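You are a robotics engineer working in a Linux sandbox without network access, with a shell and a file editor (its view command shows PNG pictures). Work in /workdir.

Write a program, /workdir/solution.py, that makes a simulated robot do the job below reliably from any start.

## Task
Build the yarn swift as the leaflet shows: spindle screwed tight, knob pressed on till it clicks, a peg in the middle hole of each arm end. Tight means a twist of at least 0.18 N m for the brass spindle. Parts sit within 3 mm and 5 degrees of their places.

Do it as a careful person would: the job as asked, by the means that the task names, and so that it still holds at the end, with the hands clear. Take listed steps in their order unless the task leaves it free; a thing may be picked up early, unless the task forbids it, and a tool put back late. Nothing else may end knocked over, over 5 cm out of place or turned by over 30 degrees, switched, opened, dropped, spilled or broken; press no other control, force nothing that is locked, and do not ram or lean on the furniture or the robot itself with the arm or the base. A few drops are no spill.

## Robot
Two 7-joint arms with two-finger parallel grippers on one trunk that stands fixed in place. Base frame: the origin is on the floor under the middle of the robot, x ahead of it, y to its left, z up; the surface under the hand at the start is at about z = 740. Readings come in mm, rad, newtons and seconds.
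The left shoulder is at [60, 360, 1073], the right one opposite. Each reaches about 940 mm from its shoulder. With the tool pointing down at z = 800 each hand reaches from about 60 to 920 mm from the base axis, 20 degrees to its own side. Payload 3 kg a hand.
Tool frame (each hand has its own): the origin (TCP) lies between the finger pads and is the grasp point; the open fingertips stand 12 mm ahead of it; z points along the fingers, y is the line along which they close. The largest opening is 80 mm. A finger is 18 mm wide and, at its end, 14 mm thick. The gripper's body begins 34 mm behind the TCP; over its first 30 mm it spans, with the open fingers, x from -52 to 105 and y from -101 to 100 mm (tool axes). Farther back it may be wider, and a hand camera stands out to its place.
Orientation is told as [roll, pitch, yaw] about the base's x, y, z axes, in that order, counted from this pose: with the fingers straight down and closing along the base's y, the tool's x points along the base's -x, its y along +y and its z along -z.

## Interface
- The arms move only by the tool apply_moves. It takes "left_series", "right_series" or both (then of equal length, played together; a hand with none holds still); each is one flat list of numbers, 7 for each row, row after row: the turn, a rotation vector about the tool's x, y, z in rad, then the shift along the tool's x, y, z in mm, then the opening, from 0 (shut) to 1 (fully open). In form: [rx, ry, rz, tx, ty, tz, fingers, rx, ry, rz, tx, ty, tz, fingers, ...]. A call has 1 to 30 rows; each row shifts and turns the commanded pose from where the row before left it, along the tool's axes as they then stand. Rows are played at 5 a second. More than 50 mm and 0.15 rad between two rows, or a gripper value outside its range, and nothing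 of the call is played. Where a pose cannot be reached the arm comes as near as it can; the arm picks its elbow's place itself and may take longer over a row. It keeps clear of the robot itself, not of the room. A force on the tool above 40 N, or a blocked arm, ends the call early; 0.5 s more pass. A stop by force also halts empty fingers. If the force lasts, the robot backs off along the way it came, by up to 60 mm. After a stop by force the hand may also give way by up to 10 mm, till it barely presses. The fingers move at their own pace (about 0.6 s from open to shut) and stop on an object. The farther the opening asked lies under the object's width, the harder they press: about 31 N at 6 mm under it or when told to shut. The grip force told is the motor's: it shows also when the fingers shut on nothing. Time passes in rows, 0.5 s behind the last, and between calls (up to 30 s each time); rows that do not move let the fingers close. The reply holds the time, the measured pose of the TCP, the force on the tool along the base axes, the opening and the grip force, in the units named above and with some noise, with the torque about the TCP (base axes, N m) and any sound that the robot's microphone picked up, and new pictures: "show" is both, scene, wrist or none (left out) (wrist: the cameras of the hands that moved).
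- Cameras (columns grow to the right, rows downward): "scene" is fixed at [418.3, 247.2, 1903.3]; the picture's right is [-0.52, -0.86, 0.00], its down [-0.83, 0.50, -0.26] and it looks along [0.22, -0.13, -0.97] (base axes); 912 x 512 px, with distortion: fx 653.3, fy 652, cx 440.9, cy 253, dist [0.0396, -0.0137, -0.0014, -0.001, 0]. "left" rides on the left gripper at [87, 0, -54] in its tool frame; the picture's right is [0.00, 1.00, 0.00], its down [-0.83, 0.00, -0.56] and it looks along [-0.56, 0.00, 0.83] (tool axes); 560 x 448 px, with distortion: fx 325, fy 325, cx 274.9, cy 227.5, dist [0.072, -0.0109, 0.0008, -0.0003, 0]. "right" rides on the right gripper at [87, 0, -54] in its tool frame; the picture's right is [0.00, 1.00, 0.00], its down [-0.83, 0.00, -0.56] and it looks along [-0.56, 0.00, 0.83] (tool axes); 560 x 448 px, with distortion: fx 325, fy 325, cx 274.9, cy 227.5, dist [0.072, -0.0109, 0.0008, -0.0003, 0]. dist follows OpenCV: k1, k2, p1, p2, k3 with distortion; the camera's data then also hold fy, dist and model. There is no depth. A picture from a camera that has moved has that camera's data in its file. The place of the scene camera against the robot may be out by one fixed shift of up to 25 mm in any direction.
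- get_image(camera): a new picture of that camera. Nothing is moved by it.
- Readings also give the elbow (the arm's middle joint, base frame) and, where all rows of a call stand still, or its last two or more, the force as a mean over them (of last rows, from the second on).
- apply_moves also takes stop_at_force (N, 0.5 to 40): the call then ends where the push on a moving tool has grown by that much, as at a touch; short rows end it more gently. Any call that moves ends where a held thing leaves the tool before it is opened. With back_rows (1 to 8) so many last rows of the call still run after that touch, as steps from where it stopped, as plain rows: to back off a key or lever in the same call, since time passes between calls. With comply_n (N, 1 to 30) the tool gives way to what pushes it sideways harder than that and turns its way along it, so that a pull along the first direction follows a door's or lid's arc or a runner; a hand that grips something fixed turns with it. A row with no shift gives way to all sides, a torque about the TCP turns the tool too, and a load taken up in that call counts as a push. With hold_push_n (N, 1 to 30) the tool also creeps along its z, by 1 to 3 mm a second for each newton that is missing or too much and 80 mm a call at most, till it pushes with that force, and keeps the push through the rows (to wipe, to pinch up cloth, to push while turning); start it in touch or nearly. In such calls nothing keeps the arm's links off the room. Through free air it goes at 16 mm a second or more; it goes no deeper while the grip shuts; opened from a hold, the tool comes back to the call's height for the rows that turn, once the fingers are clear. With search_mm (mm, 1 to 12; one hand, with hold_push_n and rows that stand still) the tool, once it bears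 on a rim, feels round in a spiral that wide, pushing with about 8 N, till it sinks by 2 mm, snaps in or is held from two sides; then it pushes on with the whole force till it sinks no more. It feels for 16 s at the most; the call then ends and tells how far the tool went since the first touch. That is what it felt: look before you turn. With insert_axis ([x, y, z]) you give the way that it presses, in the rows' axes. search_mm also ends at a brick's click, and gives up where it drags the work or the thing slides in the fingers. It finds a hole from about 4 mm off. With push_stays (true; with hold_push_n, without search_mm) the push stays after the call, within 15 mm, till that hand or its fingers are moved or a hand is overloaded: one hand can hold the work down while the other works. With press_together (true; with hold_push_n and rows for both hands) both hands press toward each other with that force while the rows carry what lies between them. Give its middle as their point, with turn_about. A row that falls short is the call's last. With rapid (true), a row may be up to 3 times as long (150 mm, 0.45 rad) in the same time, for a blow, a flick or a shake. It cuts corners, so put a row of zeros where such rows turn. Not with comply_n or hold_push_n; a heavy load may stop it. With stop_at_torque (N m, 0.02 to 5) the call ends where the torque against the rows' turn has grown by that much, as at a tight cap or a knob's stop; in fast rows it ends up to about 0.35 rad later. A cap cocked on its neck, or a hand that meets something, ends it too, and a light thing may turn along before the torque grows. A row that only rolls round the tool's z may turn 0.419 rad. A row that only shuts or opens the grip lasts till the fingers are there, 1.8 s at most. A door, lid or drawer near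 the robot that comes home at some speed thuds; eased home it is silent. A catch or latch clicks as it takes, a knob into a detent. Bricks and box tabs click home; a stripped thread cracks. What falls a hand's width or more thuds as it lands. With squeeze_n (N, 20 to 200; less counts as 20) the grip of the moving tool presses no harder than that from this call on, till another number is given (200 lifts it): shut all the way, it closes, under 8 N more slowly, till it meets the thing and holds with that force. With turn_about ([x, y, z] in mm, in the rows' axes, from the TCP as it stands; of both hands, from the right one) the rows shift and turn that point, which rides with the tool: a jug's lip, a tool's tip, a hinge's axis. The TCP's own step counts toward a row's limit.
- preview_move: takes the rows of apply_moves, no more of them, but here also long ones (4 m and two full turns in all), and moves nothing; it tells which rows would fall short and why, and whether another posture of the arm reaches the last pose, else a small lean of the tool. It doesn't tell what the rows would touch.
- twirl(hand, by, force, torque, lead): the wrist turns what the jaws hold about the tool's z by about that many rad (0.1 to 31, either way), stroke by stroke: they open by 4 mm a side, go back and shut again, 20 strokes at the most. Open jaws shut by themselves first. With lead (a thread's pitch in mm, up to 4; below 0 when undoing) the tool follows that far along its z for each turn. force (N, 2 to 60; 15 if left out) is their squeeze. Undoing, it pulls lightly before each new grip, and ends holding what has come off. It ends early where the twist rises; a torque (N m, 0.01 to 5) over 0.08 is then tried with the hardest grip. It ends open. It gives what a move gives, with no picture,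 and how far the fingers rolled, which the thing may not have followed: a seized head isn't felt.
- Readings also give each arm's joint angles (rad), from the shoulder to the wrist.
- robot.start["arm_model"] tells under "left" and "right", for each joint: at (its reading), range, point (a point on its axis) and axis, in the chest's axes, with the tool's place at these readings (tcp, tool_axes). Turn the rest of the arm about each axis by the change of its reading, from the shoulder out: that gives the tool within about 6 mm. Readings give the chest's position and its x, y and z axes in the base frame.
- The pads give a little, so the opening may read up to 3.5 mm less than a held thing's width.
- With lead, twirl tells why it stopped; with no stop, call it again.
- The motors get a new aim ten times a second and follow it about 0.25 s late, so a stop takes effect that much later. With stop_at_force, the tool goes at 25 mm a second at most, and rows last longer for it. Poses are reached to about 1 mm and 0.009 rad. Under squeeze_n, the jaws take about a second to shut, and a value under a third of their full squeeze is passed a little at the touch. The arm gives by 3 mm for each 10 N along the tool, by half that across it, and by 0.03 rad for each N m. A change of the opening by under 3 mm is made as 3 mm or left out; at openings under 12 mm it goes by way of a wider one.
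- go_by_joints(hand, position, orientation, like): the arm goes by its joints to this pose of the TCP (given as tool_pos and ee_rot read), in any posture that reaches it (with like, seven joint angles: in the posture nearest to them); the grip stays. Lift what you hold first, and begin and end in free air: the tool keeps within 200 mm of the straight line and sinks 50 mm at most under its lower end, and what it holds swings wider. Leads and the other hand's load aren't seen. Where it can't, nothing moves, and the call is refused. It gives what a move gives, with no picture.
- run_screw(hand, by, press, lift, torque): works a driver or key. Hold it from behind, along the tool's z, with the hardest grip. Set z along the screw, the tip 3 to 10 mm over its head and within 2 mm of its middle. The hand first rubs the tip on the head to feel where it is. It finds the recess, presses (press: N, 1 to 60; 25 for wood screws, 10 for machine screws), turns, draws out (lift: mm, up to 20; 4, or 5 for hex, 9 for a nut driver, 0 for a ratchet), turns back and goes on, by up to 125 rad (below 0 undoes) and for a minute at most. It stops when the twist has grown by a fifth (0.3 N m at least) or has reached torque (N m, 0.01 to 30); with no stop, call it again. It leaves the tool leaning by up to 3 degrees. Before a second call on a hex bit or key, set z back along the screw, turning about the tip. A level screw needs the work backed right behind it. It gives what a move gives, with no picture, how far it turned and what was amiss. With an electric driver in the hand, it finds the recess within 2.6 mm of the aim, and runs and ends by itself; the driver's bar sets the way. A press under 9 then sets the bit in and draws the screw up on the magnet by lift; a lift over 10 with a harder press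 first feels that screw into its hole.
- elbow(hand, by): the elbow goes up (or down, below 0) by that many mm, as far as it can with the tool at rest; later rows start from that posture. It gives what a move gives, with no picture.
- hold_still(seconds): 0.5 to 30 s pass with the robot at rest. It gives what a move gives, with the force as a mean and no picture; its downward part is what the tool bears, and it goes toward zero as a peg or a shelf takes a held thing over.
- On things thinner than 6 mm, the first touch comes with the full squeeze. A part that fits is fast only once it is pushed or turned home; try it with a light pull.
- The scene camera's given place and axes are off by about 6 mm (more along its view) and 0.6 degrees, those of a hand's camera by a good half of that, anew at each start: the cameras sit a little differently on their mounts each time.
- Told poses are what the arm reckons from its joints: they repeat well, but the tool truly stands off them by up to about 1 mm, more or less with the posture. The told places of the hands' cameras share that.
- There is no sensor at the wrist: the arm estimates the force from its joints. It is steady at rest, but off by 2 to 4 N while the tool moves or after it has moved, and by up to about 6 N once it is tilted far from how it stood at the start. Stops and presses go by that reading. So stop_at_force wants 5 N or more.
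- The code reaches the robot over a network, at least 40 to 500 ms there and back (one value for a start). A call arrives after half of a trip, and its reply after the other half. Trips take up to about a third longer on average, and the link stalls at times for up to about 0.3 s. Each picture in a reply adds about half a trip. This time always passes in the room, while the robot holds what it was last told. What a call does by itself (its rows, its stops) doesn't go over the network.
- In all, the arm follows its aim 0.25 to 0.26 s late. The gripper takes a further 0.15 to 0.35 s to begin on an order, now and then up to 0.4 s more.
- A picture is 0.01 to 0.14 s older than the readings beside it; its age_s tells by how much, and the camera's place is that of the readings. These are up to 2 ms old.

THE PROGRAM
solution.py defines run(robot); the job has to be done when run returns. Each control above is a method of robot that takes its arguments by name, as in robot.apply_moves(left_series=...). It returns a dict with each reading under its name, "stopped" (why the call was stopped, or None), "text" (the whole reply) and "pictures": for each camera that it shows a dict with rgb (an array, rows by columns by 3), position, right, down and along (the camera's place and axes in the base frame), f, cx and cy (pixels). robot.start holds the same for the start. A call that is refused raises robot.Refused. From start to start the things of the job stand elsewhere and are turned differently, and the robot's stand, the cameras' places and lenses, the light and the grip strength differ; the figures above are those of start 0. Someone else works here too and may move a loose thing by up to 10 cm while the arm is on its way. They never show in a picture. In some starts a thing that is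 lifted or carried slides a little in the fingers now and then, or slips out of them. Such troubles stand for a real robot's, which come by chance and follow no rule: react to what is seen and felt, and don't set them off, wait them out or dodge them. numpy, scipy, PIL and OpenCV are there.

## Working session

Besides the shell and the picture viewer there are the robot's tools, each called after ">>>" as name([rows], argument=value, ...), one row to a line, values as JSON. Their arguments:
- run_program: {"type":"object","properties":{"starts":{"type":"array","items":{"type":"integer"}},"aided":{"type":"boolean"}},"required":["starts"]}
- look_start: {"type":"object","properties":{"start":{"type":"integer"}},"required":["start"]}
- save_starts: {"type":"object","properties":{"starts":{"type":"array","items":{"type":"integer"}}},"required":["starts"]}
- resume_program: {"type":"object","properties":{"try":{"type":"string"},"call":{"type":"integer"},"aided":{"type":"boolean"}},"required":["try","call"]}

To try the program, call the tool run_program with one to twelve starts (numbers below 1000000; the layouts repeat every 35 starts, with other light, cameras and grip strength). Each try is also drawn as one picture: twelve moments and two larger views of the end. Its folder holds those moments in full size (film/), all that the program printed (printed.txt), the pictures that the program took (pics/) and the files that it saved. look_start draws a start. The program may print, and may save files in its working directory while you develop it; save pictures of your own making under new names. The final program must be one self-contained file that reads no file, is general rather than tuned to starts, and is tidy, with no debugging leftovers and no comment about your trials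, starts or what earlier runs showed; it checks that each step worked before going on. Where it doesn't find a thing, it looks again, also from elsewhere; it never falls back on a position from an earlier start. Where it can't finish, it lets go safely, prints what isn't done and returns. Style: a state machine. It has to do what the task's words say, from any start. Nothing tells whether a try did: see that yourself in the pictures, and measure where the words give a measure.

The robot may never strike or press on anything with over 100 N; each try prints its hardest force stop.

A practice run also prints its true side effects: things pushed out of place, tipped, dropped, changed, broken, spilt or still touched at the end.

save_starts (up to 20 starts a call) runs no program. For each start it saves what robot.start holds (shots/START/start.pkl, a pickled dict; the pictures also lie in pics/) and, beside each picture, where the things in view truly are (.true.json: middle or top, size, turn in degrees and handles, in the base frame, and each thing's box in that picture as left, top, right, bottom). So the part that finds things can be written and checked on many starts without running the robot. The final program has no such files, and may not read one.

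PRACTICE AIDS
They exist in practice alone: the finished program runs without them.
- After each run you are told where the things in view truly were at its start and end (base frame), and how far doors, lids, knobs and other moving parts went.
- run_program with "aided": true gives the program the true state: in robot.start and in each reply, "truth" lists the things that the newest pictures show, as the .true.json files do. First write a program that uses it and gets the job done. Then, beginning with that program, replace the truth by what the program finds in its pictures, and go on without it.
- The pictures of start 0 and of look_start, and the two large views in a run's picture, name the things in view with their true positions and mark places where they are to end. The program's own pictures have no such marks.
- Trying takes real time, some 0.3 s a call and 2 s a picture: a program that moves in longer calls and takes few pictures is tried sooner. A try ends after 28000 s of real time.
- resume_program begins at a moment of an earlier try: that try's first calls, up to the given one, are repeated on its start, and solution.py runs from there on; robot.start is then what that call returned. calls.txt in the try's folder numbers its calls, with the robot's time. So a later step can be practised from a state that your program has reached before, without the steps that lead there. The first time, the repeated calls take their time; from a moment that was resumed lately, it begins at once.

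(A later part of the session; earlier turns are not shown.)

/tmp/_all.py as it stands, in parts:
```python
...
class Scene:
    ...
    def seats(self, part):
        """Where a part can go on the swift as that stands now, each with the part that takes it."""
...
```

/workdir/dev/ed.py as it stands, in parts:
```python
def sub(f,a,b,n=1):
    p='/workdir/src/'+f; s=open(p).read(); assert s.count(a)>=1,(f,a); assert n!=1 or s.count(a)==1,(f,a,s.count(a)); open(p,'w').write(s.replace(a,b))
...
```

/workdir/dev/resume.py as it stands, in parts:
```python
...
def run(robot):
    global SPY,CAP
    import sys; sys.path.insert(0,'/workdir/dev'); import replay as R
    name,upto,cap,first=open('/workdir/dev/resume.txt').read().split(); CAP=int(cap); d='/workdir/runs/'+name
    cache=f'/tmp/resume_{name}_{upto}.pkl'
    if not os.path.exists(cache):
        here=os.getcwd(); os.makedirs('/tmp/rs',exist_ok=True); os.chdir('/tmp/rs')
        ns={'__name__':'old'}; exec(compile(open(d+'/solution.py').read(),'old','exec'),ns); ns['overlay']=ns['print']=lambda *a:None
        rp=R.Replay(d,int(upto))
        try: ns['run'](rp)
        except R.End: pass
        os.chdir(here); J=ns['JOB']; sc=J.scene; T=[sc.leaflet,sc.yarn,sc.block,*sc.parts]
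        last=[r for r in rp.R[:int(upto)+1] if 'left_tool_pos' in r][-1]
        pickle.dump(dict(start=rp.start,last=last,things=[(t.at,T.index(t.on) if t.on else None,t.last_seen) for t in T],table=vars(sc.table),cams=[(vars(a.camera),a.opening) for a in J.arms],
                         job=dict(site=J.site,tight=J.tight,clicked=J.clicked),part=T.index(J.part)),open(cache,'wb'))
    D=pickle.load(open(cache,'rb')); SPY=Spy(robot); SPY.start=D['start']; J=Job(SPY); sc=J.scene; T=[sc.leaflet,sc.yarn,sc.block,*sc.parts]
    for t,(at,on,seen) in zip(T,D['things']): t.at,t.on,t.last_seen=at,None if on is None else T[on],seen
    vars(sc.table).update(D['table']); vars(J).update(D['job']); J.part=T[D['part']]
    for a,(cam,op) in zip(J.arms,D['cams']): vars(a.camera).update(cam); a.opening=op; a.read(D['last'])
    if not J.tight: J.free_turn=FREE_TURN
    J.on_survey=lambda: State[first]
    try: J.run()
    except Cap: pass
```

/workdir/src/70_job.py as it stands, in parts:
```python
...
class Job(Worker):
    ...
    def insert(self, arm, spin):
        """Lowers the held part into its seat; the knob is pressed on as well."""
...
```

```bash
cd /workdir; cat src/70_job.py; cat dev/harness.py; cat sum dev/sum 2>/dev/null
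```

```text
# ---------------------------------------------------------------- the job

class State(Enum):
    SURVEY = auto()
    CHOOSE = auto()
    PICK = auto()
    DRAG = auto()
    PASS = auto()
    PLACE = auto()
    SCREW = auto()
    PRESS = auto()
    INSPECT = auto()
    RECOVER = auto()
    SEARCH = auto()
    FINISH = auto()
    DONE = auto()


# How far above its seat a part is still clear of what takes it.
ENTRY = {UPPER_FOOT: 20, SPINDLE: 10, LOWER_ARM: 31, UPPER_ARM: 31, KNOB: 10, PEG: 16}
FREE_TURN, MOST_TURN = 22.0, 45.0  # the spindle surely runs free up to the first, and is home before the second
MOST_STROKES = 40
LEAD = 1.25 / (2 * PI)
HOLD_DOWN = 16.0  # keeps the feet from turning along with the spindle
TIGHT_TWIST = 0.24
PATIENCE = 45  # states that one step may go through


class Job(Worker):
    """The leaflet's steps as a state machine; each state's method returns the next state."""

    def __init__(self, robot):
        super().__init__(robot)
        self.robot = robot
        self.site = self.part = None
        self.tight = self.clicked = self.inspected = False
        self.effort, self.misses, self.free_turn = Counter(), 0, 0.0

    def run(self):
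        state = State.SURVEY
        while state is not State.DONE:
            step = len(self.scene.swift())
            self.effort[step] += 1
            if self.effort[step] > PATIENCE:
                state = State.FINISH
            try:
                state = getattr(self, "on_" + state.name.lower())()
            except (Trouble, self.robot.Refused) as trouble:
                print(f"{state.name.lower()}: {trouble}")
                self.effort[step] += PATIENCE // 2 * isinstance(trouble, Lost)
                state = State.RECOVER

    def holder(self):
        return next((arm for arm in self.arms if arm.load), None)

    def on_survey(self):
        scene, spindle = self.scene, self.scene.spindle
        views = [arm.first_view for arm in self.arms] + self.scan()
        for arm in self.arms:
            arm.camera.learn_tint(views)
        scene.survey(views)
        if any(thing.at is None for thing in (scene.block, *scene.bars)):
            for spot in scene.table.spots():
                views += self.study(spot, 130, 1, views)
            scene.survey(views)
        if scene.block.at is None:
            raise Lost("the peg block is not to be seen")
        point = carry(scene.block.at, (130, 0, 15)) if spindle.at is None else carry(spindle.at, (0, 0, 16))
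        scene.find(spindle, views + self.study(point, 45, 2), as_laid_out=True)
        return State.CHOOSE

    def on_choose(self):
        scene, swift = self.scene, self.scene.swift()
        self.part = scene.lower_foot
        if self.part.at is None:
            return State.SEARCH
        if len(swift) == 1:
            self.site = choose_site(self.arms, self.part, scene.known(self.part), scene.table, self.site)
            if apart(self.site, self.part.at)[0] > 1:
                return State.PICK
        if scene.spindle in swift and not self.tight:
            return State.SCREW
        if scene.knob in swift and not self.clicked:
            return State.PRESS
        self.part = next((part for part in scene.parts if part not in swift), None)
        return State.INSPECT if not self.part else State.SEARCH if self.part.at is None else State.PICK

    def plan_carry(self, held=None):
        """The part's next carry, and whether that ends in its seat; None where there is no way."""
        scene, part = self.scene, self.part
        goal = self.site if part is scene.lower_foot else scene.seats(part)[0][0]
        site = scene.lower_foot.at if scene.upper_foot.on else self.site
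        reserved = [Thing("site", LOWER_ARM, site @ about("z", angle)) for angle in (0, PI / 2)]
        reserved = Obstacles(scene.known(part) + reserved, scene.table)
        regrip = bool(held) and self.misses > (part is not scene.spindle)
        plan = plan_carry(self.arms, part, goal, self.obstacles(part), reserved, held, regrip)
        return plan and (*plan, plan[2] is goal and part is not scene.lower_foot)

    def on_pick(self):
        plan = self.plan_carry()
        if not plan:
            return State.DRAG
        if not self.pick(self.part, plan[0]):
            return State.CHOOSE
        self.misses = 0
        if self.part is self.scene.spindle:
            self.free_turn, self.tight = FREE_TURN, False
        return State.PLACE

    def on_drag(self):
        """Slides a part that no grasp serves a little way over the table."""
        scene, part = self.scene, self.part
        if part.on:
            raise Trouble(f"no hand can bring the {part.name} to its place")
        arm, tool, step = plan_drag(self.arms, part, self.obstacles(part))
        self.travel(arm, raised(tool))
        planned = part.at
        if not scene.track(part, [self.look(arm)]) or apart(planned, part.at)[0] > 4:
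            raise Trouble(f"the {part.name} is not where it was")
        arm.set_opening(0)
        arm.feel(shift(z=-4) @ tool, 6)
        arm.push_along(step, 7)
        arm.ease_off()
        arm.withdraw(0)
        scene.put(part, shift(*step) @ part.at)
        return State.SEARCH

    def on_pass(self):
        """Gives an overturned bar a quarter turn by passing it to the other hand."""
        part, giver = self.part, self.holder()
        taker = next(arm for arm in self.arms if arm is not giver)
        tool, hold = plan_meeting(giver, taker, self.scene.known(), self.scene.table)
        spin = inverse(tool @ giver.in_hand) @ hold.at
        self.travel(giver, tool)
        self.look(giver)
        tool = part.at @ spin @ hold.grasp.tool
        taker.follow(self.route(taker, raised(tool, 110)))
        taker.move(raised(tool))
        taker.reach_for(part, tool, hold.grasp.width + 2 * hold.gap)
        taker.grip(part, hold.grasp.width)
        giver.load, part.at = None, part.at @ spin
        taker.take(part, hold)
        giver.withdraw(8)
        self.park(giver)
        self.look(taker)
        return State.PLACE

    def on_place(self):
        scene, part, arm = self.scene, self.part, self.holder()
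        if arm.hold.grasp.quarters:
            return State.PASS
        plan = self.plan_carry(arm.hold)
        if not plan:
            self.put_aside(arm)
            arm.withdraw(5)
            part.lose()
            raise Trouble(f"the {part.name} cannot be brought to its place as it is held")
        _, hold, end, seated = plan
        spun, taker = hold.at, None
        if seated:
            spin = inverse(end) @ spun
            self.misses += 1
            self.insert(arm, spin)
            seat, taker = scene.seats(part)[0]
            spun = seat @ spin
        else:
            self.travel(arm, shift(z=30) @ spun @ inverse(arm.in_hand))
            self.look(arm)
            if self.lower(arm, spun @ inverse(arm.in_hand), np.inf) > 14:
                raise Trouble(f"the {part.name} met something on the table")
        arm.withdraw(hold.gap)
        part.at, part.on = spun, taker
        view = self.look(arm)
        if not scene.track(part, [view]) or (taker in scene.bars and scene.check(taker, [view]) is False):
            part.lose()
            raise Trouble(f"the {part.name} is not seen where it was put")
        return State.CHOOSE

    def insert(self, arm, spin):
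        """Lowers the held part into its seat; the knob is pressed on as well."""
        part = arm.load
        tool = self.line_up(arm, spin, ENTRY[part.shape] + 4)
        play = {KNOB: 6, PEG: 0.5}.get(part.shape, 4)
        clicks = arm.clicks
        if self.lower(arm, tool, play, 1.5 if part.shape is PEG else 4) > play:
            arm.feel(shift(z=ENTRY[part.shape]) @ arm.tool, 15)
            raise Trouble(f"the {part.name} did not go in")
        if part.shape is KNOB:
            arm.press(26, 10)
            arm.ease_off()
            self.clicked = arm.clicks > clicks

    def on_screw(self):
        """Turns the spindle by its upper flange, in long strokes at first."""
        scene, spindle, foot = self.scene, self.scene.spindle, self.scene.upper_foot
        self.part = spindle

        def flange():
            return np.r_[foot.at[:2, 3], np.clip(spindle.at[2, 3] - scene.table.z, 20, 25.5) + scene.table.z + 33]

        arm, start, swing = self.widest_swing(flange(), 32, self.obstacles(spindle))
        start = shift(*-flange()) @ start
        self.travel(arm, raised(shift(*flange()) @ start))
        views = [self.look(arm)]
        if not scene.track(foot, views):
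            raise Trouble("the feet are not where they were")
        scene.find(spindle, views)
        if spindle.on is not foot:
            spindle.lose()
            raise Trouble("the spindle does not stand upright in the feet")
        arm.reach_for(spindle, shift(*flange()) @ start, 44)
        twists, turned = [], 0.0
        for _ in range(MOST_STROKES):
            arm.grip(spindle, 31.4)
            angle = min(swing, self.free_turn)
            if angle > 0.4:
                arm.roll(angle, 0.4, LEAD)
            else:
                angle = self.tighten(arm, min(swing, 2.4), twists)
            turned, self.free_turn = turned + angle, self.free_turn - angle
            spindle.at = shift(*flange() - (33 + LEAD * angle) * UP)
            if self.tight or turned > MOST_TURN:
                break
            arm.set_opening(44)
            arm.roll(-angle, 0.4)
            arm.move(shift(*flange()) @ start)
        arm.withdraw(6)
        if not self.tight:
            spindle.lose()
            raise Trouble("the spindle does not draw tight")
        spindle.at = foot.at @ shift(z=20)
        if not scene.track(foot, [self.look(arm)], turns=(-0.15, -0.3, -0.45)):
            raise Trouble("the feet have moved")
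        return State.CHOOSE

    def tighten(self, arm, swing, twists):
        """Turns in small steps, holding the work down, until the twist stays high; returns the angle."""
        angle = 0.0
        while angle < swing - 0.29 and not self.tight and arm.width > 29:
            idle = np.clip(np.median([0, *twists[:-4]]), -0.05, 0.1)
            step = 0.1 if twists and max(twists[-2:]) > idle + 0.16 else 0.3
            arm.roll(step, 0.1, hold_push_n=HOLD_DOWN)
            angle += step
            twists.append(arm.moment[2])
            self.tight = sum(twists[-4:]) / 4 > idle + TIGHT_TWIST
        arm.ease_off()
        return angle

    def on_press(self):
        """Presses the knob home with the shut fingertips."""
        scene, knob = self.scene, self.scene.knob
        self.part, obstacles = knob, self.obstacles(knob)
        tips = [tool_at(carry(knob.at, (0, 0, 28.5 + 12)), yaw) for yaw in np.arange(12) * PI / 6]
        ways = [(Posture(arm, tool).strain()[0], arm, tool) for arm in self.arms for tool in tips
                if Posture(arm, [tool, raised(tool)]).possible().all() and obstacles.room(arm, tool, 0)[0]]
        if not ways:
            raise Trouble("no hand can press the knob")
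        _, arm, tool = min(ways, key=lambda way: way[0])
        tool = inverse(knob.at) @ tool
        self.travel(arm, raised(knob.at @ tool))
        if not scene.track(scene.upper_arm, [self.look(arm)]):
            raise Trouble("the swift is not where it was")
        tool, clicks = knob.at @ tool, arm.clicks
        arm.set_opening(0)
        arm.feel(shift(z=-3) @ tool, 8)
        arm.press(30, 10)
        self.clicked = arm.clicks > clicks or arm.tool[2, 3] < tool[2, 3] + 1
        arm.ease_off()
        arm.withdraw(0)
        if not self.clicked:
            raise Trouble("the knob does not click")
        return State.CHOOSE

    def on_inspect(self):
        """Looks at the finished swift from several sides."""
        scene = self.scene
        self.part = scene.lower_foot
        missing = scene.refresh(self.study(carry(scene.lower_foot.at, (0, 0, 70)), 150, 3))
        if missing:
            raise Trouble(f"the {missing[0].name} is not in its place")
        self.inspected = len(scene.swift()) == len(scene.parts)
        return State.FINISH if self.inspected else State.CHOOSE

    def on_recover(self):
        """Frees the hands from what they were at; a blocked one feels its way to its own side."""
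        for arm in self.arms:
            blocked, arm.blocked = arm.blocked, False
            arm.ease_off()
            if not arm.load and arm.opening < FULL_OPENING:
                arm.withdraw(5)
            elif arm.load or blocked:
                arm.feel(shift(z=30) @ arm.tool, 20)
            if blocked:
                goal = self.scene.table.parking(arm.side)
                arm.feel(shift(*100 * unit(goal[:3, 3] - arm.tool[:3, 3])) @ arm.tool, 12)
                self.park(arm)
        return State.SEARCH if self.part else State.SURVEY

    def on_search(self):
        """Looks again around the thing last worked on, then farther and farther from it."""
        scene, holder = self.scene, self.holder()
        wanted = scene.lower_foot if holder else self.part
        views, rounds = [self.look(arm) for arm in self.arms if not self.parked(arm)], Counter()
        while wanted:
            start = wanted.last_seen if wanted.at is None else wanted.at[:3, 3]
            spots = [start, start, *sorted(scene.table.spots(), key=lambda spot: np.linalg.norm(spot - start))]
            if rounds[wanted] == len(spots):
                raise Lost(f"the {wanted.name} is not to be seen")
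            views += self.study(np.r_[spots[rounds[wanted]][:2], scene.table.z + 20], 130, 2, views)
            rounds[wanted] += 1
            wanted = next((thing for thing in scene.refresh(views) if rounds[thing] < 2 or thing in (scene.lower_foot, self.part)), None)
        return State.PLACE if holder else State.CHOOSE

    def on_finish(self):
        """Lets go safely, clears the hands and tells what is not done."""
        scene = self.scene
        for arm in self.arms:
            with contextlib.suppress(Trouble, self.robot.Refused):
                if arm.load:
                    self.put_aside(arm)
            with contextlib.suppress(Trouble, self.robot.Refused):
                if arm.opening < FULL_OPENING:
                    arm.withdraw(5)
                self.park(arm)
        undone = [f"{part.name} not fitted" for part in scene.parts if part not in scene.swift()]
        undone += ["spindle not tight"] * (not self.tight) + ["knob not clicked"] * (not self.clicked)
        undone += ["last check not passed"] * (not self.inspected)
        print("Not done: " + "; ".join(undone) if undone else "The yarn swift is built.")
        return State.DONE

    def put_aside(self, arm):
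        """Lowers the held part onto a bare spot of the table, or failing that where it is."""
        with contextlib.suppress(Trouble):
            for spot in open_spots([arm], self.obstacles(), 160, 1):
                self.travel(arm, shift(*(spot - arm.load.at[:3, 3]) * (1, 1, 0)) @ arm.tool)
        arm.feel(shift(z=self.scene.table.z - lowest(arm.hand_at(arm.tool))) @ arm.tool, 8)


def run(robot):
    Job(robot).run()


# ======== dev harness
import os, pickle, time
_LOG=open('log.txt','w')
def L(*a):
    s=' '.join(str(np.round(x,2)) if isinstance(x,(float,np.ndarray,np.floating)) else str(x) for x in a)
    _LOG.write(s+'\n'); _LOG.flush()
def P(*a):
    L(*a); print(*[np.round(x,2) if isinstance(x,(float,np.ndarray,np.floating)) else x for x in a])
np.set_printoptions(suppress=True,linewidth=200)
class Cap(BaseException): pass
CAP=800
class Spy:
    def __init__(s,r): s.t0=time.time(); s.r=r; s.start=r.start; s.Refused=r.Refused; s.n=0; s.pics=0; s.f=open('replies.pkl','wb'); s.save(r.start)
    def save(s,rep):
        d=dict(rep); d['pictures']={k:{a:b for a,b in p.items() if a!='rgb'} for k,p in (rep.get('pictures') or {}).items()}; pickle.dump(d,s.f); s.f.flush()
    def __getattr__(s,k):
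        f=getattr(s.r,k)
        def g(**kw):
            s.n+=1
            if s.n>CAP or time.time()-s.t0>1900: P('HARNESS CAP',s.n); raise Cap()
            try: rep=f(**kw)
            except s.Refused as e: s.save({'refused':str(e)}); L('#%d'%s.n,k,'REFUSED',str(e)[:200]); raise
            s.save(rep)
            h='left' if ('left_series' in kw or kw.get('hand')=='left' or kw.get('camera')=='left') else 'right'
            o={a:b for a,b in kw.items() if not a.endswith('series') and a not in('hand','camera')}
            if k=='get_image': s.pics+=1; L('#%d'%s.n,'pic',s.pics,h)
            else:
                ser=kw.get(h+'_series',[])
                L('#%d'%s.n,k if k!='apply_moves' else 'mv%d'%(len(ser)//7),h[0],o or '','t%.0f'%rep['clock'],np.array(rep[h+'_tool_pos']),'F',np.array(rep[h+'_contact_force']),'M',np.array(rep[h+'_moment']),'w',rep[h+'_gripper_width'],'q',np.array(rep[h+'_joint angles'])[:3],(rep['stopped'] or '').replace('the force on the tool changed by as much as was asked','FORCE')[:260],
                  ' | '.join(l for l in rep['text'].split('\n') if l and not l.startswith(('stops so far','left_','right_','chest','clock','left joints','right joints','stopped'))))
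            return rep
        return g
def six(T): return np.r_[T[:3,3],np.degrees(turn_of(T))]
def overlay(view,things,scene,name):
    im=cv2.resize(view.rgb.astype(np.uint8)[:,:,::-1],None,fx=2,fy=2,interpolation=cv2.INTER_CUBIC)
    for t in things:
        if t.at is None: continue
        e=Edges(view,t,scene,2)
        for p,ok,f in zip(view.pixels(carry(t.at,e.local)),e.agreeing(),e.found):
            cv2.circle(im,tuple(int(round(x)) for x in ((p+.5)*2-.5)*16),20,(0,255,0) if ok else (0,0,255) if f else (255,0,255),-1,cv2.LINE_AA,4)
    cv2.imwrite(name+'.jpg',im[::-1,::-1])
SPY=None
_track=Scene.track
def track(s,thing,views,*a,**k):
    b=thing.at.copy(); r=_track(s,thing,views,*a,**k)
    E=[Edges(v,thing,s.known(),2) for v in views]
    L('   track',thing.name,r,'%.2f/%d'%agreement(E,thing),'sup',support(E),'vague',vagueness(E,thing.at[:3,3]),'d',(thing.at[:3,3]-b[:3,3]),np.degrees(turn_of(inverse(b)@thing.at)))
    overlay(views[-1],s.known(),s.known(),'o%03d'%SPY.n); return r
Scene.track=track
_tl=Scene.track_load
def tl(s,arm,view,*a,**k):
    b=arm.tool@arm.in_hand; r=_tl(s,arm,view,*a,**k); d=arm.load.at
    L('   load',arm.load.name,r,'d(tool)',arm.tool[:3,:3].T@(d[:3,3]-b[:3,3]),np.degrees(arm.tool[:3,:3].T@turn_of(d@inverse(b))))
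    overlay(view,s.known()+[arm.load],s.known()+[arm.load],'l%03d'%SPY.n); return r
Scene.track_load=tl
_fo=Arm.follow
def fo(s,tools):
    _fo(s,tools); L('   err',s.tool[:3,3]-tools[-1][:3,3],np.degrees(turn_of(s.tool@inverse(tools[-1]))))
Arm.follow=fo
def desc(h):
    g=h.grasp.tool; return '%s(%.0f,%.0f|w%.0f l%.0f g%.0f c%.0f)'%(h.arm.name[0],g[0,3],g[2,3],h.grasp.width,np.degrees(math.acos(-h.tool[2,2]-1e-9)),h.gap,h.cost)
def dump(scene,name='scene'):
    pickle.dump(dict(things=[(t.name,t.at) for t in scene.known()],table=(scene.table.z,scene.table.inset,scene.table.left,scene.table.right)),open(name+'.pkl','wb'))

_run=run
def run(robot):
    global SPY
    SPY=Spy(robot)
    try: _run(SPY)
    except Cap: pass
    L('REAL',time.time()-SPY.t0)
def _hook(name):
    f=getattr(Job,name)
    def g(s):
        global JOB; JOB=s
        L('==',name,s.part.name if s.part else '')
        try: r=f(s)
        except Trouble as e: L('!!',e); raise
        if name=='on_survey': dump(s.scene); L('table',s.scene.table.z)
        return r
    setattr(Job,name,g)
_pc=Job.plan_carry
def pc(s,held=None):
    p=_pc(s,held)
    if not p: L("   plan None"); return p
    L('   plan',s.part.name,desc(p[0]),'>' if p[3] else '~',desc(p[1]) if p[1] else None); return p
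Job.plan_carry=pc
_lo=Worker.lower
def lo(s,arm,tool,*a):
    n=SPY.n; r=_lo(s,arm,tool,*a); L('   LOWER',arm.load.name,'in',SPY.n-n,six(inverse(tool@arm.in_hand)@arm.load.at)[:3].round(1)); return r
Worker.lower=lo
def hooks():
    for n in dir(Job):
        if n.startswith('on_'): _hook(n)

_fi=Scene.find
def fi(s,part,views,*a,**k):
    _fi(s,part,views,*a,**k)
    if part.at is None: L('   find',part.name,None)
    else:
        V=best_views(views,part,s.known(part),3); L('   find',part.name,six(part.at).round(),part.on and part.on.name,'%.2f/%d'%agreement([Edges(v,part,s.known(),2) for v in V],part))
        if not k and V: overlay(V[0],s.known(),s.known(),'f%03d'%SPY.n)
Scene.find=fi
_pcn=pin_contrast
def pin_contrast(*a):
    r=_pcn(*a); L('   pin',r); return r
_ti=Job.tighten
def ti(s,arm,swing,twists):
    n=len(twists); r=_ti(s,arm,swing,twists); L('   TWIST',s.free_turn-r,np.array(twists[n:]),s.tight); return r
Job.tighten=ti
hooks()
#!/bin/bash
cd /workdir/runs; for r in $1_*; do echo "${r#*_start}: $(grep -c '^#' $r/log.txt) $(grep '!!' $r/log.txt | sed 's/!! \(the \)\?//' | uniq -c | tr -s ' ' | tr '\n' ';' | cut -c1-260) $(grep -o '[a-z]* [a-z]* leant on something, up to [0-9]* N' $r/log.txt | sort | uniq | tail -1)"; done
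```

```bash
cd /workdir/dev; cat > /tmp/e1.py <<'EOF'
import sys; sys.path.insert(0,'/workdir/dev')
from ed import *
sub('70_job.py','''        self.robot = robot
        self.site = self.part = None
''','''        self.mishaps = Trouble, robot.Refused, ValueError  # the last: a fit that had nothing to go by
        self.site = self.part = None
''')
sub('70_job.py','except (Trouble, self.robot.Refused) as trouble:','except self.mishaps as trouble:')
sub('70_job.py','contextlib.suppress(Trouble, self.robot.Refused)','contextlib.suppress(*self.mishaps)',2)
sub('70_job.py','''        goal = self.site if part is scene.lower_foot else scene.seats(part)[0][0]
''','''        if part is not scene.lower_foot and not scene.seats(part):
            return None
        goal = self.site if part is scene.lower_foot else scene.seats(part)[0][0]
''')
EOF
python /tmp/e1.py; cat ed.py; cd ..; ./mk harness; grep -n "self.robot" src/70_job.py src/60_work.py
```

```text
def sub(f,a,b,n=1):
    p='/workdir/src/'+f; s=open(p).read(); assert s.count(a)>=1,(f,a); assert n!=1 or s.count(a)==1,(f,a,s.count(a)); open(p,'w').write(s.replace(a,b))
def between(f,a,z,b):
    p='/workdir/src/'+f; s=open(p).read(); assert s.count(a)==1,(f,a,s.count(a)); i=s.index(a); j=s.index(z,i+1) if z else len(s); open(p,'w').write(s[:i]+b+s[j:])
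```

>>> run_program(starts=[148,164,175,187,188,189,190,192,193,196,200,202])

```text
start 148: the program ran to its end; ended at 875 s after 411 calls; force stops 0; side effects: none; picture: runs/039_start148/film.png
truly, at the start (base frame, mm): 
truly, at the end (base frame, mm): lower foot middle [547.0, 135.0, 750.0], turned -161.0 degrees; upper foot middle [546.0, 135.0, 750.0], turned -71.0 degrees; swift arm middle [547.0, 135.0, 801.0], turned 18.0 degrees; swift arm middle [546.0, 135.0, 801.0], turned -72.0 degrees; yarn peg middle [651.0, 170.0, 844.0], turned -42.0 degrees; yarn peg middle [581.0, 31.0, 844.0], turned -102.0 degrees; yarn peg middle [777.0, -218.0, 798.0], turned -120.0 degrees; yarn peg middle [772.0, -296.0, 798.0], turned -120.0 degrees; brass spindle middle [547.0, 135.0, 783.0], turned -95.0 degrees; top knob middle [547.0, 135.0, 828.0], turned -175.0 degrees; peg block middle [764.0, -250.0, 752.0], turned -120.0 degrees
pick: the fingers met something on their way to the upper foot
place: the knob slipped out of the fingers
pick: the peg is not where it was
pick: the peg is not where it was
pick: the peg is not where it was
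pick: the peg is not where it was
pick: the peg is not where it was
pick: the peg is not where it was
pick: the peg is not where it was
pick: the peg is not where it was
pick: the peg is not where it was
pick: the peg is not where it was
pick: the peg is not where it was
Not done: peg not fitted; peg not fitted; last check not passed

start 164: the program ran to its end; ended at 527 s after 297 calls; force stops 0; side effects: none; picture: runs/039_start164/film.png
truly, at the start (base frame, mm): 
truly, at the end (base frame, mm): lower foot middle [578.0, 134.0, 750.0], turned -168.0 degrees; upper foot middle [577.0, 134.0, 750.0], turned -78.0 degrees; swift arm middle [577.0, 134.0, 801.0], turned 12.0 degrees; swift arm middle [578.0, 134.0, 801.0], turned -79.0 degrees; yarn peg middle [685.0, 157.0, 844.0], turned -78.0 degrees; yarn peg middle [600.0, 26.0, 844.0], turned -78.0 degrees; yarn peg middle [556.0, 242.0, 844.0], turned -79.0 degrees; yarn peg middle [470.0, 111.0, 844.0], turned -93.0 degrees; brass spindle middle [578.0, 134.0, 783.0], turned -96.0 degrees; top knob middle [578.0, 134.0, 828.0], turned 143.0 degrees; peg block middle [632.0, -74.0, 752.0], turned -93.0 degrees
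The yarn swift is built.

start 175: the program ran to its end; ended at 752 s after 381 calls; force stops 0; side effects: none; picture: runs/039_start175/film.png
truly, at the start (base frame, mm): 
truly, at the end (base frame, mm): lower foot middle [530.0, -269.0, 750.0], turned 23.0 degrees; upper foot middle [530.0, -269.0, 750.0], turned 113.0 degrees; swift arm middle [530.0, -269.0, 801.0], turned -152.0 degrees; swift arm middle [530.0, -269.0, 801.0], turned -62.0 degrees; yarn peg middle [627.0, -217.0, 844.0], turned -67.0 degrees; yarn peg middle [582.0, -366.0, 844.0], turned -106.0 degrees; yarn peg middle [478.0, -172.0, 844.0], turned -107.0 degrees; yarn peg middle [434.0, -321.0, 844.0], turned -106.0 degrees; brass spindle middle [530.0, -269.0, 783.0], turned -50.0 degrees; top knob middle [530.0, -269.0, 828.0], turned 146.0 degrees
pick: the upper foot is not where it was
pick: the lower arm slipped out of the fingers
The yarn swift is built.

start 187: the program ran to its end; ended at 1087 s after 425 calls; force stops 0; side effects: none; picture: runs/039_start187/film.png
truly, at the start (base frame, mm): 
truly, at the end (base frame, mm): lower foot middle [559.0, 105.0, 750.0], turned 26.0 degrees; upper foot middle [559.0, 105.0, 750.0], turned -63.0 degrees; swift arm middle [559.0, 105.0, 801.0], turned 26.0 degrees; swift arm middle [559.0, 105.0, 801.0], turned -64.0 degrees; yarn peg middle [657.0, 153.0, 844.0], turned 71.0 degrees; yarn peg middle [656.0, -122.0, 798.0], turned -72.0 degrees; yarn peg middle [669.0, -44.0, 798.0], turned -72.0 degrees; yarn peg middle [723.0, -101.0, 798.0], turned -72.0 degrees; top knob middle [559.0, 105.0, 828.0], turned -155.0 degrees
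place: the peg is not seen where it was put
pick: the peg is not where it was
search: the peg is not to be seen
search: the peg is not to be seen
Not done: peg not fitted; peg not fitted; peg not fitted; peg not fitted; last check not passed

start 188: the program ran to its end; ended at 1061 s after 394 calls; force stops 0; side effects: none; picture: runs/039_start188/film.png
truly, at the start (base frame, mm): 
truly, at the end (base frame, mm): lower foot middle [575.0, 103.0, 750.0], turned -169.0 degrees; upper foot middle [575.0, 103.0, 750.0], turned -79.0 degrees; swift arm middle [576.0, 102.0, 801.0], turned 11.0 degrees; swift arm middle [576.0, 103.0, 801.0], turned -79.0 degrees; yarn peg middle [592.0, -61.0, 799.0], turned -104.0 degrees; yarn peg middle [609.0, -132.0, 798.0], turned -104.0 degrees; yarn peg middle [659.0, -72.0, 798.0], turned -104.0 degrees; yarn peg middle [677.0, -149.0, 798.0], turned -104.0 degrees; top knob middle [575.0, 103.0, 828.0], turned 8.0 degrees; peg block middle [656.0, -108.0, 752.0], turned -104.0 degrees
pick: the peg is not where it was
search: the peg is not to be seen
search: the peg is not to be seen
Not done: peg not fitted; peg not fitted; peg not fitted; peg not fitted; last check not passed

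start 189: the program ran to its end; ended at 684 s after 343 calls; force stops 0; side effects: none; picture: runs/039_start189/film.png
truly, at the start (base frame, mm): 
truly, at the end (base frame, mm): lower foot middle [567.0, 80.0, 750.0], turned 11.0 degrees; upper foot middle [567.0, 80.0, 750.0], turned -79.0 degrees; swift arm middle [567.0, 80.0, 801.0], turned 11.0 degrees; swift arm middle [567.0, 80.0, 801.0], turned -79.0 degrees; yarn peg middle [675.0, 101.0, 844.0], turned -34.0 degrees; yarn peg middle [588.0, -28.0, 844.0], turned -78.0 degrees; yarn peg middle [546.0, 188.0, 844.0], turned -124.0 degrees; yarn peg middle [459.0, 59.0, 844.0], turned -64.0 degrees; brass spindle middle [567.0, 80.0, 783.0], turned -72.0 degrees; top knob middle [567.0, 80.0, 828.0], turned -112.0 degrees; peg block middle [650.0, -264.0, 752.0], turned -101.0 degrees
place: the spindle did not go in
The yarn swift is built.

start 190: the program ran to its end; ended at 576 s after 261 calls; force stops 0; side effects: sw spindle on the floor; picture: runs/039_start190/film.png
truly, at the start (base frame, mm): 
truly, at the end (base frame, mm): 
place: the upper foot is not where it was
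place: the upper foot is not where it was
place: the upper foot is not where it was
place: the upper foot is not where it was
place: the upper foot is not where it was
place: the upper foot is not where it was
place: the upper foot is not where it was
place: the upper foot is not where it was
Not done: spindle not fitted; lower arm not fitted; upper arm not fitted; knob not fitted; peg not fitted; peg not fitted; peg not fitted; peg not fitted; spindle not tight; knob not clicked; last check not passed

start 192: the program ran to its end; ended at 961 s after 421 calls; force stops 0; side effects: none; picture: runs/039_start192/film.png
truly, at the start (base frame, mm): 
truly, at the end (base frame, mm): lower foot middle [588.0, -6.0, 750.0], turned 36.0 degrees; upper foot middle [588.0, -7.0, 750.0], turned -54.0 degrees; swift arm middle [588.0, -7.0, 801.0], turned -142.0 degrees; swift arm middle [588.0, -7.0, 801.0], turned -51.0 degrees; yarn peg middle [675.0, 61.0, 844.0], turned -25.0 degrees; yarn peg middle [657.0, -92.0, 844.0], turned -82.0 degrees; yarn peg middle [519.0, 79.0, 844.0], turned -22.0 degrees; yarn peg middle [501.0, -75.0, 844.0], turned -22.0 degrees; brass spindle middle [588.0, -6.0, 783.0], turned -57.0 degrees; top knob middle [588.0, -6.0, 828.0], turned -44.0 degrees; peg block middle [620.0, -346.0, 752.0], turned -59.0 degrees
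pick: the fingers met something on their way to the upper foot
place: the peg is not seen where it was put
search: the peg is not to be seen
The yarn swift is built.

start 193: the program ran to its end; ended at 678 s after 313 calls; force stops 0; side effects: none; picture: runs/039_start193/film.png
truly, at the start (base frame, mm): 
truly, at the end (base frame, mm): lower foot middle [605.0, -88.0, 750.0], turned 28.0 degrees; upper foot middle [605.0, -89.0, 750.0], turned -62.0 degrees; swift arm middle [605.0, -89.0, 801.0], turned 27.0 degrees; swift arm middle [605.0, -88.0, 801.0], turned -64.0 degrees; yarn peg middle [703.0, -39.0, 844.0], turned -48.0 degrees; yarn peg middle [654.0, -187.0, 844.0], turned -93.0 degrees; yarn peg middle [556.0, 10.0, 844.0], turned -34.0 degrees; yarn peg middle [507.0, -139.0, 844.0], turned -49.0 degrees; brass spindle middle [605.0, -88.0, 783.0], turned 50.0 degrees; top knob middle [605.0, -88.0, 828.0], turned 15.0 degrees; peg block middle [610.0, -375.0, 752.0], turned -85.0 degrees
screw: the feet have moved
place: the peg is not seen where it was put
The yarn swift is built.

start 196: the program ran to its end; ended at 624 s after 352 calls; force stops 0; side effects: none; picture: runs/039_start196/film.png
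truly, at the start (base frame, mm): 
truly, at the end (base frame, mm): lower foot middle [636.0, -60.0, 750.0], turned -146.0 degrees; upper foot middle [636.0, -60.0, 750.0], turned -56.0 degrees; swift arm middle [636.0, -60.0, 801.0], turned 32.0 degrees; swift arm middle [637.0, -60.0, 801.0], turned -58.0 degrees; yarn peg middle [729.0, -2.0, 844.0], turned -43.0 degrees; yarn peg middle [695.0, -153.0, 844.0], turned -87.0 degrees; yarn peg middle [578.0, 33.0, 844.0], turned -44.0 degrees; yarn peg middle [543.0, -119.0, 844.0], turned -48.0 degrees; brass spindle middle [636.0, -60.0, 783.0], turned 60.0 degrees; top knob middle [636.0, -60.0, 827.0], turned 17.0 degrees; peg block middle [765.0, -362.0, 752.0], turned -77.0 degrees
place: the upper foot is not seen where it was put
place: the peg did not go in
place: the lower arm is not where it was
The yarn swift is built.

start 200: the program ran to its end; ended at 524 s after 292 calls; force stops 0; side effects: none; picture: runs/039_start200/film.png
truly, at the start (base frame, mm): 
truly, at the end (base frame, mm): lower foot middle [634.0, -61.0, 750.0], turned 32.0 degrees; upper foot middle [634.0, -61.0, 750.0], turned -58.0 degrees; swift arm middle [634.0, -61.0, 801.0], turned 31.0 degrees; swift arm middle [634.0, -61.0, 801.0], turned -58.0 degrees; yarn peg middle [728.0, -4.0, 844.0], turned -43.0 degrees; yarn peg middle [692.0, -155.0, 844.0], turned -88.0 degrees; yarn peg middle [576.0, 33.0, 844.0], turned -134.0 degrees; yarn peg middle [540.0, -119.0, 844.0], turned -59.0 degrees; brass spindle middle [634.0, -61.0, 783.0], turned 85.0 degrees; top knob middle [634.0, -61.0, 828.0], turned -169.0 degrees; peg block middle [642.0, -264.0, 752.0], turned -84.0 degrees
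The yarn swift is built.

start 202: the program ran to its end; ended at 665 s after 318 calls; force stops 0; side effects: none; picture: runs/039_start202/film.png
truly, at the start (base frame, mm): 
truly, at the end (base frame, mm): lower foot middle [633.0, 1.0, 750.0], turned 12.0 degrees; upper foot middle [634.0, 2.0, 750.0], turned -78.0 degrees; swift arm middle [633.0, 2.0, 801.0], turned 12.0 degrees; swift arm middle [633.0, 2.0, 801.0], turned -77.0 degrees; yarn peg middle [741.0, 24.0, 844.0], turned -49.0 degrees; yarn peg middle [657.0, -106.0, 844.0], turned -77.0 degrees; yarn peg middle [609.0, 109.0, 844.0], turned -33.0 degrees; yarn peg middle [526.0, -20.0, 844.0], turned -47.0 degrees; brass spindle middle [633.0, 1.0, 783.0], turned 58.0 degrees; top knob middle [633.0, 1.0, 828.0], turned -89.0 degrees; peg block middle [716.0, -284.0, 752.0], turned -86.0 degrees
The yarn swift is built.
```

```bash
cd /workdir; cat ctx; for r in 148 187 188; do echo == $r; grep -n -B6 '!! the peg is not' runs/039_start$r/log.txt | grep -v '^[0-9]*-#' | cut -c1-170 | head -14; done; echo == 190;  grep -n -B6 '!! the upper foot is not' runs/039_start190/log.txt | cut -c1-170 | head -24
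```

```text
== 148
622-== on_pick peg
623-   plan peg r(8,49|w14 l75 g10 c9) ~ r(8,49|w14 l14 g10 c6)
625-   err [-0.65  0.02 -0.05] [-0.12 -0.09  0.09]
627-   track peg False 0.15/82 sup 0.09 vague 0.13 d [0. 0. 0.] [-0. -0. -0.]
628:!! the peg is not where it was
--
642-== on_pick peg
643-   plan peg r(8,49|w14 l75 g10 c8) ~ r(8,49|w14 l14 g10 c6)
645-   err [-0.76 -0.63 -0.18] [-0.01  0.33 -0.02]
647-   track peg False 0.25/82 sup 0.2 vague 0.13 d [0. 0. 0.] [0. 0. 0.]
648:!! the peg is not where it was
--
662-== on_pick peg
663-   plan peg r(8,49|w14 l75 g10 c9) ~ r(8,49|w14 l14 g10 c6)
== 187
450-   LOWER peg in 1 [ 0.2 -0.8 -1.8]
455-   track peg False 0.32/112 sup 0.26 vague 0.13 d [0. 0. 0.] [ 0.  0. -0.]
456:!! the peg is not seen where it was put
--
501-== on_pick peg
502-   plan peg r(-7,51|w14 l29 g10 c6) > r(-7,51|w14 l60 g10 c7)
504-   err [-1.31  0.2  -0.09] [0.19 0.2  0.02]
506-   track peg False 0.00/128 sup 0.0 vague 0.1 d [0. 0. 0.] [ 0. -0.  0.]
507:!! the peg is not where it was
--
752-   track peg True 0.77/345 sup 0.7 vague 0.07 d [ 0.05 -0.05  0.02] [-0.15  0.12  0.01]
753-   track peg True 0.70/325 sup 0.58 vague 0.06 d [-0.03 -0.03 -0.09] [0.07 0.15 0.  ]
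754-   track upper arm True 0.91/684 sup 0.89 vague 0.06 d [ 0.15  0.08 -0.1 ] [0.   0.   0.05]
755-   track knob True 0.83/151 sup 0.83 vague 0.18 d [-0.21  0.01  0.09] [-0.04  0.06 -0.05]
== 188
427-   err [ 1.1  -0.3   0.26] [ 0.11 -0.06  0.4 ]
429-   err [-1.4   0.39 -1.14] [-0.15  0.21 -0.24]
431-   track peg False 0.03/64 sup 0.02 vague 0.15 d [0. 0. 0.] [0. 0. 0.]
432:!! the peg is not where it was
--
704-   track peg True 0.56/337 sup 0.51 vague 0.09 d [ 0.17 -0.1  -0.03] [-0.2   0.59 -0.22]
705-   track peg True 0.51/342 sup 0.5 vague 0.06 d [-0.02  0.   -0.03] [0.02 0.05 0.04]
706-   track peg True 0.60/352 sup 0.56 vague 0.1 d [0.11 0.21 0.12] [ 0.48 -0.11  0.18]
707-   track upper arm True 0.88/539 sup 0.87 vague 0.06 d [ 0.13 -0.34 -0.01] [0.   0.   0.09]
708-   track knob True 0.84/171 sup 0.81 vague 0.1 d [-0.21  0.23 -0.04] [ 0.06 -0.12 -0.09]
709-   find peg None
710:!! the peg is not to be seen
--
985-   track peg True 0.70/341 sup 0.59 vague 0.09 d [ 0.3   0.14 -0.01] [ 0.33 -0.03 -0.05]
== 190
160-   plan spindle r(3,49|w8 l15 g10 c3) > r(3,49|w8 l75 g10 c3)
161-#78 mv17 r  t167 [617.4 -19.5 837.5] F [-1.4  2.7 -2.2] M [-0.25  0.19 -0.16] w 7.3 q [-0.06  0.99  0.42]  
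162-   err [ 0.13  1.05 -0.21] [-0.47  0.04 -0.3 ]
163-#79 pic 24 right
164-   load spindle 0.56 d(tool) [-0.   -0.28 -0.01] [ 0.01 -0.01  0.02]
165-   track upper foot False 0.18/78 sup 0.11 vague 0.14 d [0. 0. 0.] [ 0.  0. -0.]
166:!! the upper foot is not where it was
--
214-   plan spindle r(3,49|w8 l15 g10 c1) > r(3,49|w8 l75 g10 c3)
215-#103 mv21 r  t222 [618.2 -19.3 837.5] F [ 0.5  3.4 -0.8] M [-0.51  0.18 -0.02] w 7.5 q [0.01 0.97 0.32]  
216-   err [ 0.45  0.08 -0.36] [ 0.12 -0.35  0.03]
217-#104 pic 32 right
218-   load spindle 0.64 d(tool) [ 0.02  0.46 -0.02] [ 0.   -0.01  0.02]
219-   track upper foot False 0.53/76 sup 0.4 vague 0.14 d [0. 0. 0.] [0. 0. 0.]
220:!! the upper foot is not where it was
--
268-   plan spindle r(3,49|w8 l15 g10 c1) > r(3,49|w8 l75 g10 c3)
269-#127 mv21 r  t274 [618.1 -19.3 836.1] F [ 0.1  1.9 -2.1] M [-0.27  0.22 -0.07] w 7.5 q [0.1  0.96 0.21]  
270-   err [ 0.11 -0.64 -1.42] [-0.3  -0.06  0.  ]
271-#128 pic 40 right
272-   load spindle 0.44 d(tool) [-0.06  0.98 -0.01] [ 0.   -0.01  0.02]
273-   track upper foot False 0.50/77 sup 0.33 vague 0.14 d [0. 0. 0.] [ 0.  0. -0.]
274:!! the upper foot is not where it was
--cat: ctx: No such file or directory
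```

```bash
cd /workdir/dev; ls; cat ctx; cat crop.py; sed -n '612,665p' ../runs/039_start148/log.txt | cut -c1-190; ls ../runs/039_start148/*.jpg | tail -40 | xargs -n1 basename | tr '\n' ' '
```

```text
__pycache__
c1.py
c2.py
c3.py
c4.py
cam.py
crop.py
ctx
drop.py
e1.py
e2.py
e3.py
ed.py
f1.py
f10.py
f2.py
f3.py
f4.py
f5.py
f6.py
f7.py
f8.py
f9.py
geo.py
geo2.py
h1.py
h2.py
harness.py
k1.py
lib.py
m1.py
m2.py
mo.py
mont.py
p1.py
p2.py
p3.py
p4.py
plot.py
pv.py
r1.py
r2.py
r3.py
r4.py
r5.py
r6.py
replay.py
resume.py
resume.txt
s2.py
s3.py
sd.py
sum
survey_prog.py
t1.py
t10.py
t11.py
t12.py
t2.py
t3.py
t9.py
x1.py
#!/bin/bash
# ctx run pattern nth before after width
python3 - "$@" <<'PY'
import sys,re
r,pat=sys.argv[1:3]; a=[int(x) for x in sys.argv[3:]]+[None]*4
nth,b,af,w=a[0] or 1,a[1] if a[1] is not None else 10,a[2] or 0,a[3] or 200
L=[l.rstrip() for l in open(f'/workdir/runs/{r}/log.txt') if not l.startswith('   err') and ' pic ' not in l]
i=[k for k,l in enumerate(L) if pat in l][nth-1]
for l in L[max(i-b,0):i+af+1]:
    l=re.sub(r' M \[[^\]]*\]','',l); l=re.sub(r'; the commanded pose.*|\(the readings are from after the stop\)|hand out of reach, approached as far as the arm can| \((left|right) hand\)|, .insert_axis.: \[[^\]]*\]','',l)
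    l=l.replace("'stop_at_force': ",'sf').replace("'hold_push_n': ",'hp'); print(re.sub(' +',' ',l)[:w])
PY
import sys,cv2,numpy as np
# crop.py cols x0 y0 x1 y1 scale files
c,x0,y0,x1,y1=map(int,sys.argv[1:6]); s=float(sys.argv[6]); ims=[]
for f in sys.argv[7:]:
    im=cv2.imread(f if f.startswith('/') else '/workdir/runs/'+f)[y0:y1,x0:x1]; im=cv2.resize(im,None,fx=s,fy=s,interpolation=cv2.INTER_AREA)
    cv2.putText(im,f.split('/')[-1],(3,14),0,0.5,(255,255,255),1); ims.append(im)
while len(ims)%c: ims.append(ims[0]*0)
cv2.imwrite('/tmp/a.png',np.vstack([np.hstack(ims[i:i+c]) for i in range(0,len(ims),c)]))
   err [-0.11  0.13  0.63] [ 0. -0.  0.]
#329 mv12 r {'stop_at_force': 8} t657 [580.6  31.5 864.7] F [-0.1  0.6  1.2] M [ 0.07 -0.1  -0.04] w 13.2 q [0.6  0.57 0.04]  
   LOWER peg in 1 [-0.  -0.  -1.3]
#330 mv1 r  t658 [580.6  31.5 864.6] F [-0.1  0.8  0.9] M [ 0.08 -0.09 -0.05] w 33.1 q [0.6  0.57 0.04]  
#331 mv7 r {'stop_at_force': 15} t660 [580.3  31.7 894.5] F [-2.4 -0.7  0. ] M [ 0.06 -0.23 -0.09] w 33.1 q [0.6  0.52 0.04]  
#332 mv3 r  t662 [581.   31.  935.2] F [0.  0.8 0.4] M [-0.04  0.06 -0.07] w 79.6 q [0.6  0.46 0.05]  
#333 pic 74 right
   track peg True 0.80/117 sup 0.79 vague 0.15 d [0.1  0.25 0.08] [-0.14  0.07  0.21]
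   track upper arm True 0.96/145 sup 0.96 vague 0.13 d [-0.07 -0.01  0.04] [0.   0.   0.01]
== on_choose peg
== on_pick peg
   plan peg r(8,49|w14 l75 g10 c9) ~ r(8,49|w14 l14 g10 c6)
#334 mv21 r  t668 [ 774.4 -208.3  882.4] F [-0.2 -4.1  0.9] M [0.4  0.2  0.06] w 79.6 q [ 0.64  1.1  -0.27]  
   err [-0.65  0.02 -0.05] [-0.12 -0.09  0.09]
#335 pic 75 right
   track peg False 0.15/82 sup 0.09 vague 0.13 d [0. 0. 0.] [-0. -0. -0.]
!! the peg is not where it was
== on_recover peg
== on_search peg
#336 pic 76 right
#337 mv16 r  t674 [ 801.4 -230.3  956.8] F [-0.2 -0.9 -0.7] M [ 0.16 -0.02 -0.1 ] w 79.6 q [0.02 0.67 0.23]  
   err [ 0.69 -0.52 -0.3 ] [ 0.24 -0.14 -0.33]
#338 pic 77 right
#339 mv22 r  t679 [ 700.8 -216.2  944. ] F [ 0.8 -1.6 -0.2] M [0.31 0.02 0.02] w 79.6 q [ 0.3   0.46 -0.09]  
   err [ 0.12 -0.26 -0.06] [-0.11 -0.23  0.29]
#340 pic 78 right
   track block True 0.97/451 sup 0.96 vague 0.07 d [0.09 0.07 0.  ] [0.   0.   0.02]
   track peg True 0.87/351 sup 0.84 vague 0.06 d [-0.01 -0.    0.02] [-0.01 -0.    0.  ]
   find peg [ 777. -216.  763.    0.    0.  -54.] block 0.78/318
== on_choose peg
== on_pick peg
   plan peg r(8,49|w14 l75 g10 c8) ~ r(8,49|w14 l14 g10 c6)
#341 mv25 r  t687 [ 773.4 -209.3  882.3] F [ 0.  -3.5 -0.8] M [ 0.11  0.22 -0.07] w 79.6 q [ 0.67  1.03 -0.3 ]  
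   err [-0.76 -0.63 -0.18] [-0.01  0.33 -0.02]
#342 pic 79 right
   track peg False 0.25/82 sup 0.2 vague 0.13 d [0. 0. 0.] [0. 0. 0.]
!! the peg is not where it was
== on_recover peg
== on_search peg
#343 pic 80 right
#344 mv16 r  t692 [ 800.9 -229.9  957. ] F [-1.5 -0.5  0.5] M [ 0.05 -0.05  0.02] w 79.6 q [0.04 0.66 0.2 ]  
   err [-0.11 -0.1  -0.1 ] [ 0.17 -0.03 -0.07]
#345 pic 81 right
#346 mv22 r  t698 [ 701.  -215.3  944. ] F [-0.2 -0.8  1.6] M [ 0.13 -0.01 -0.04] w 79.6 q [ 0.33  0.46 -0.12]  
   err [ 0.02  0.65 -0.06] [-0.11 -0.23 -0.11]
#347 pic 82 right
   track block True 0.97/459 sup 0.96 vague 0.07 d [ 0.13 -0.08  0.  ] [ 0.    0.   -0.01]
   track peg True 0.89/350 sup 0.83 vague 0.06 d [-0.01 -0.01 -0.04] [-0.01  0.01 -0.  ]
   find peg [ 777. -216.  763.    0.    0.  -30.] block 0.77/316
== on_choose peg
== on_pick peg
   plan peg r(8,49|w14 l75 g10 c9) ~ r(8,49|w14 l14 g10 c6)
#348 mv25 r  t706 [ 774.4 -208.8  882.6] F [ 0.6 -2.3  0.3] M [ 0.17  0.3  -0.12] w 79.6 q [ 0.67  1.11 -0.32]  
   err [-0.56 -0.28  0.12] [0.12 0.22 0.04]
o202.jpg o210.jpg o212.jpg o220.jpg o231.jpg o234.jpg o249.jpg o252.jpg o265.jpg o267.jpg o275.jpg o290.jpg o295.jpg o303.jpg o312.jpg o314.jpg o322.jpg o333.jpg o335.jpg o340.jpg o342.jpg o347.jpg o349.jpg o354.jpg o356.jpg o361.jpg o363.jpg o368.jpg o370.jpg o375.jpg o377.jpg o382.jpg o384.jpg o389.jpg o391.jpg o396.jpg o398.jpg o403.jpg o405.jpg o410.jpg 
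```

```bash
cd /workdir/dev; python crop.py 2 0 0 1120 896 0.7 039_start148/o335.jpg 039_start148/o340.jpg
```

```text
(no output)
```

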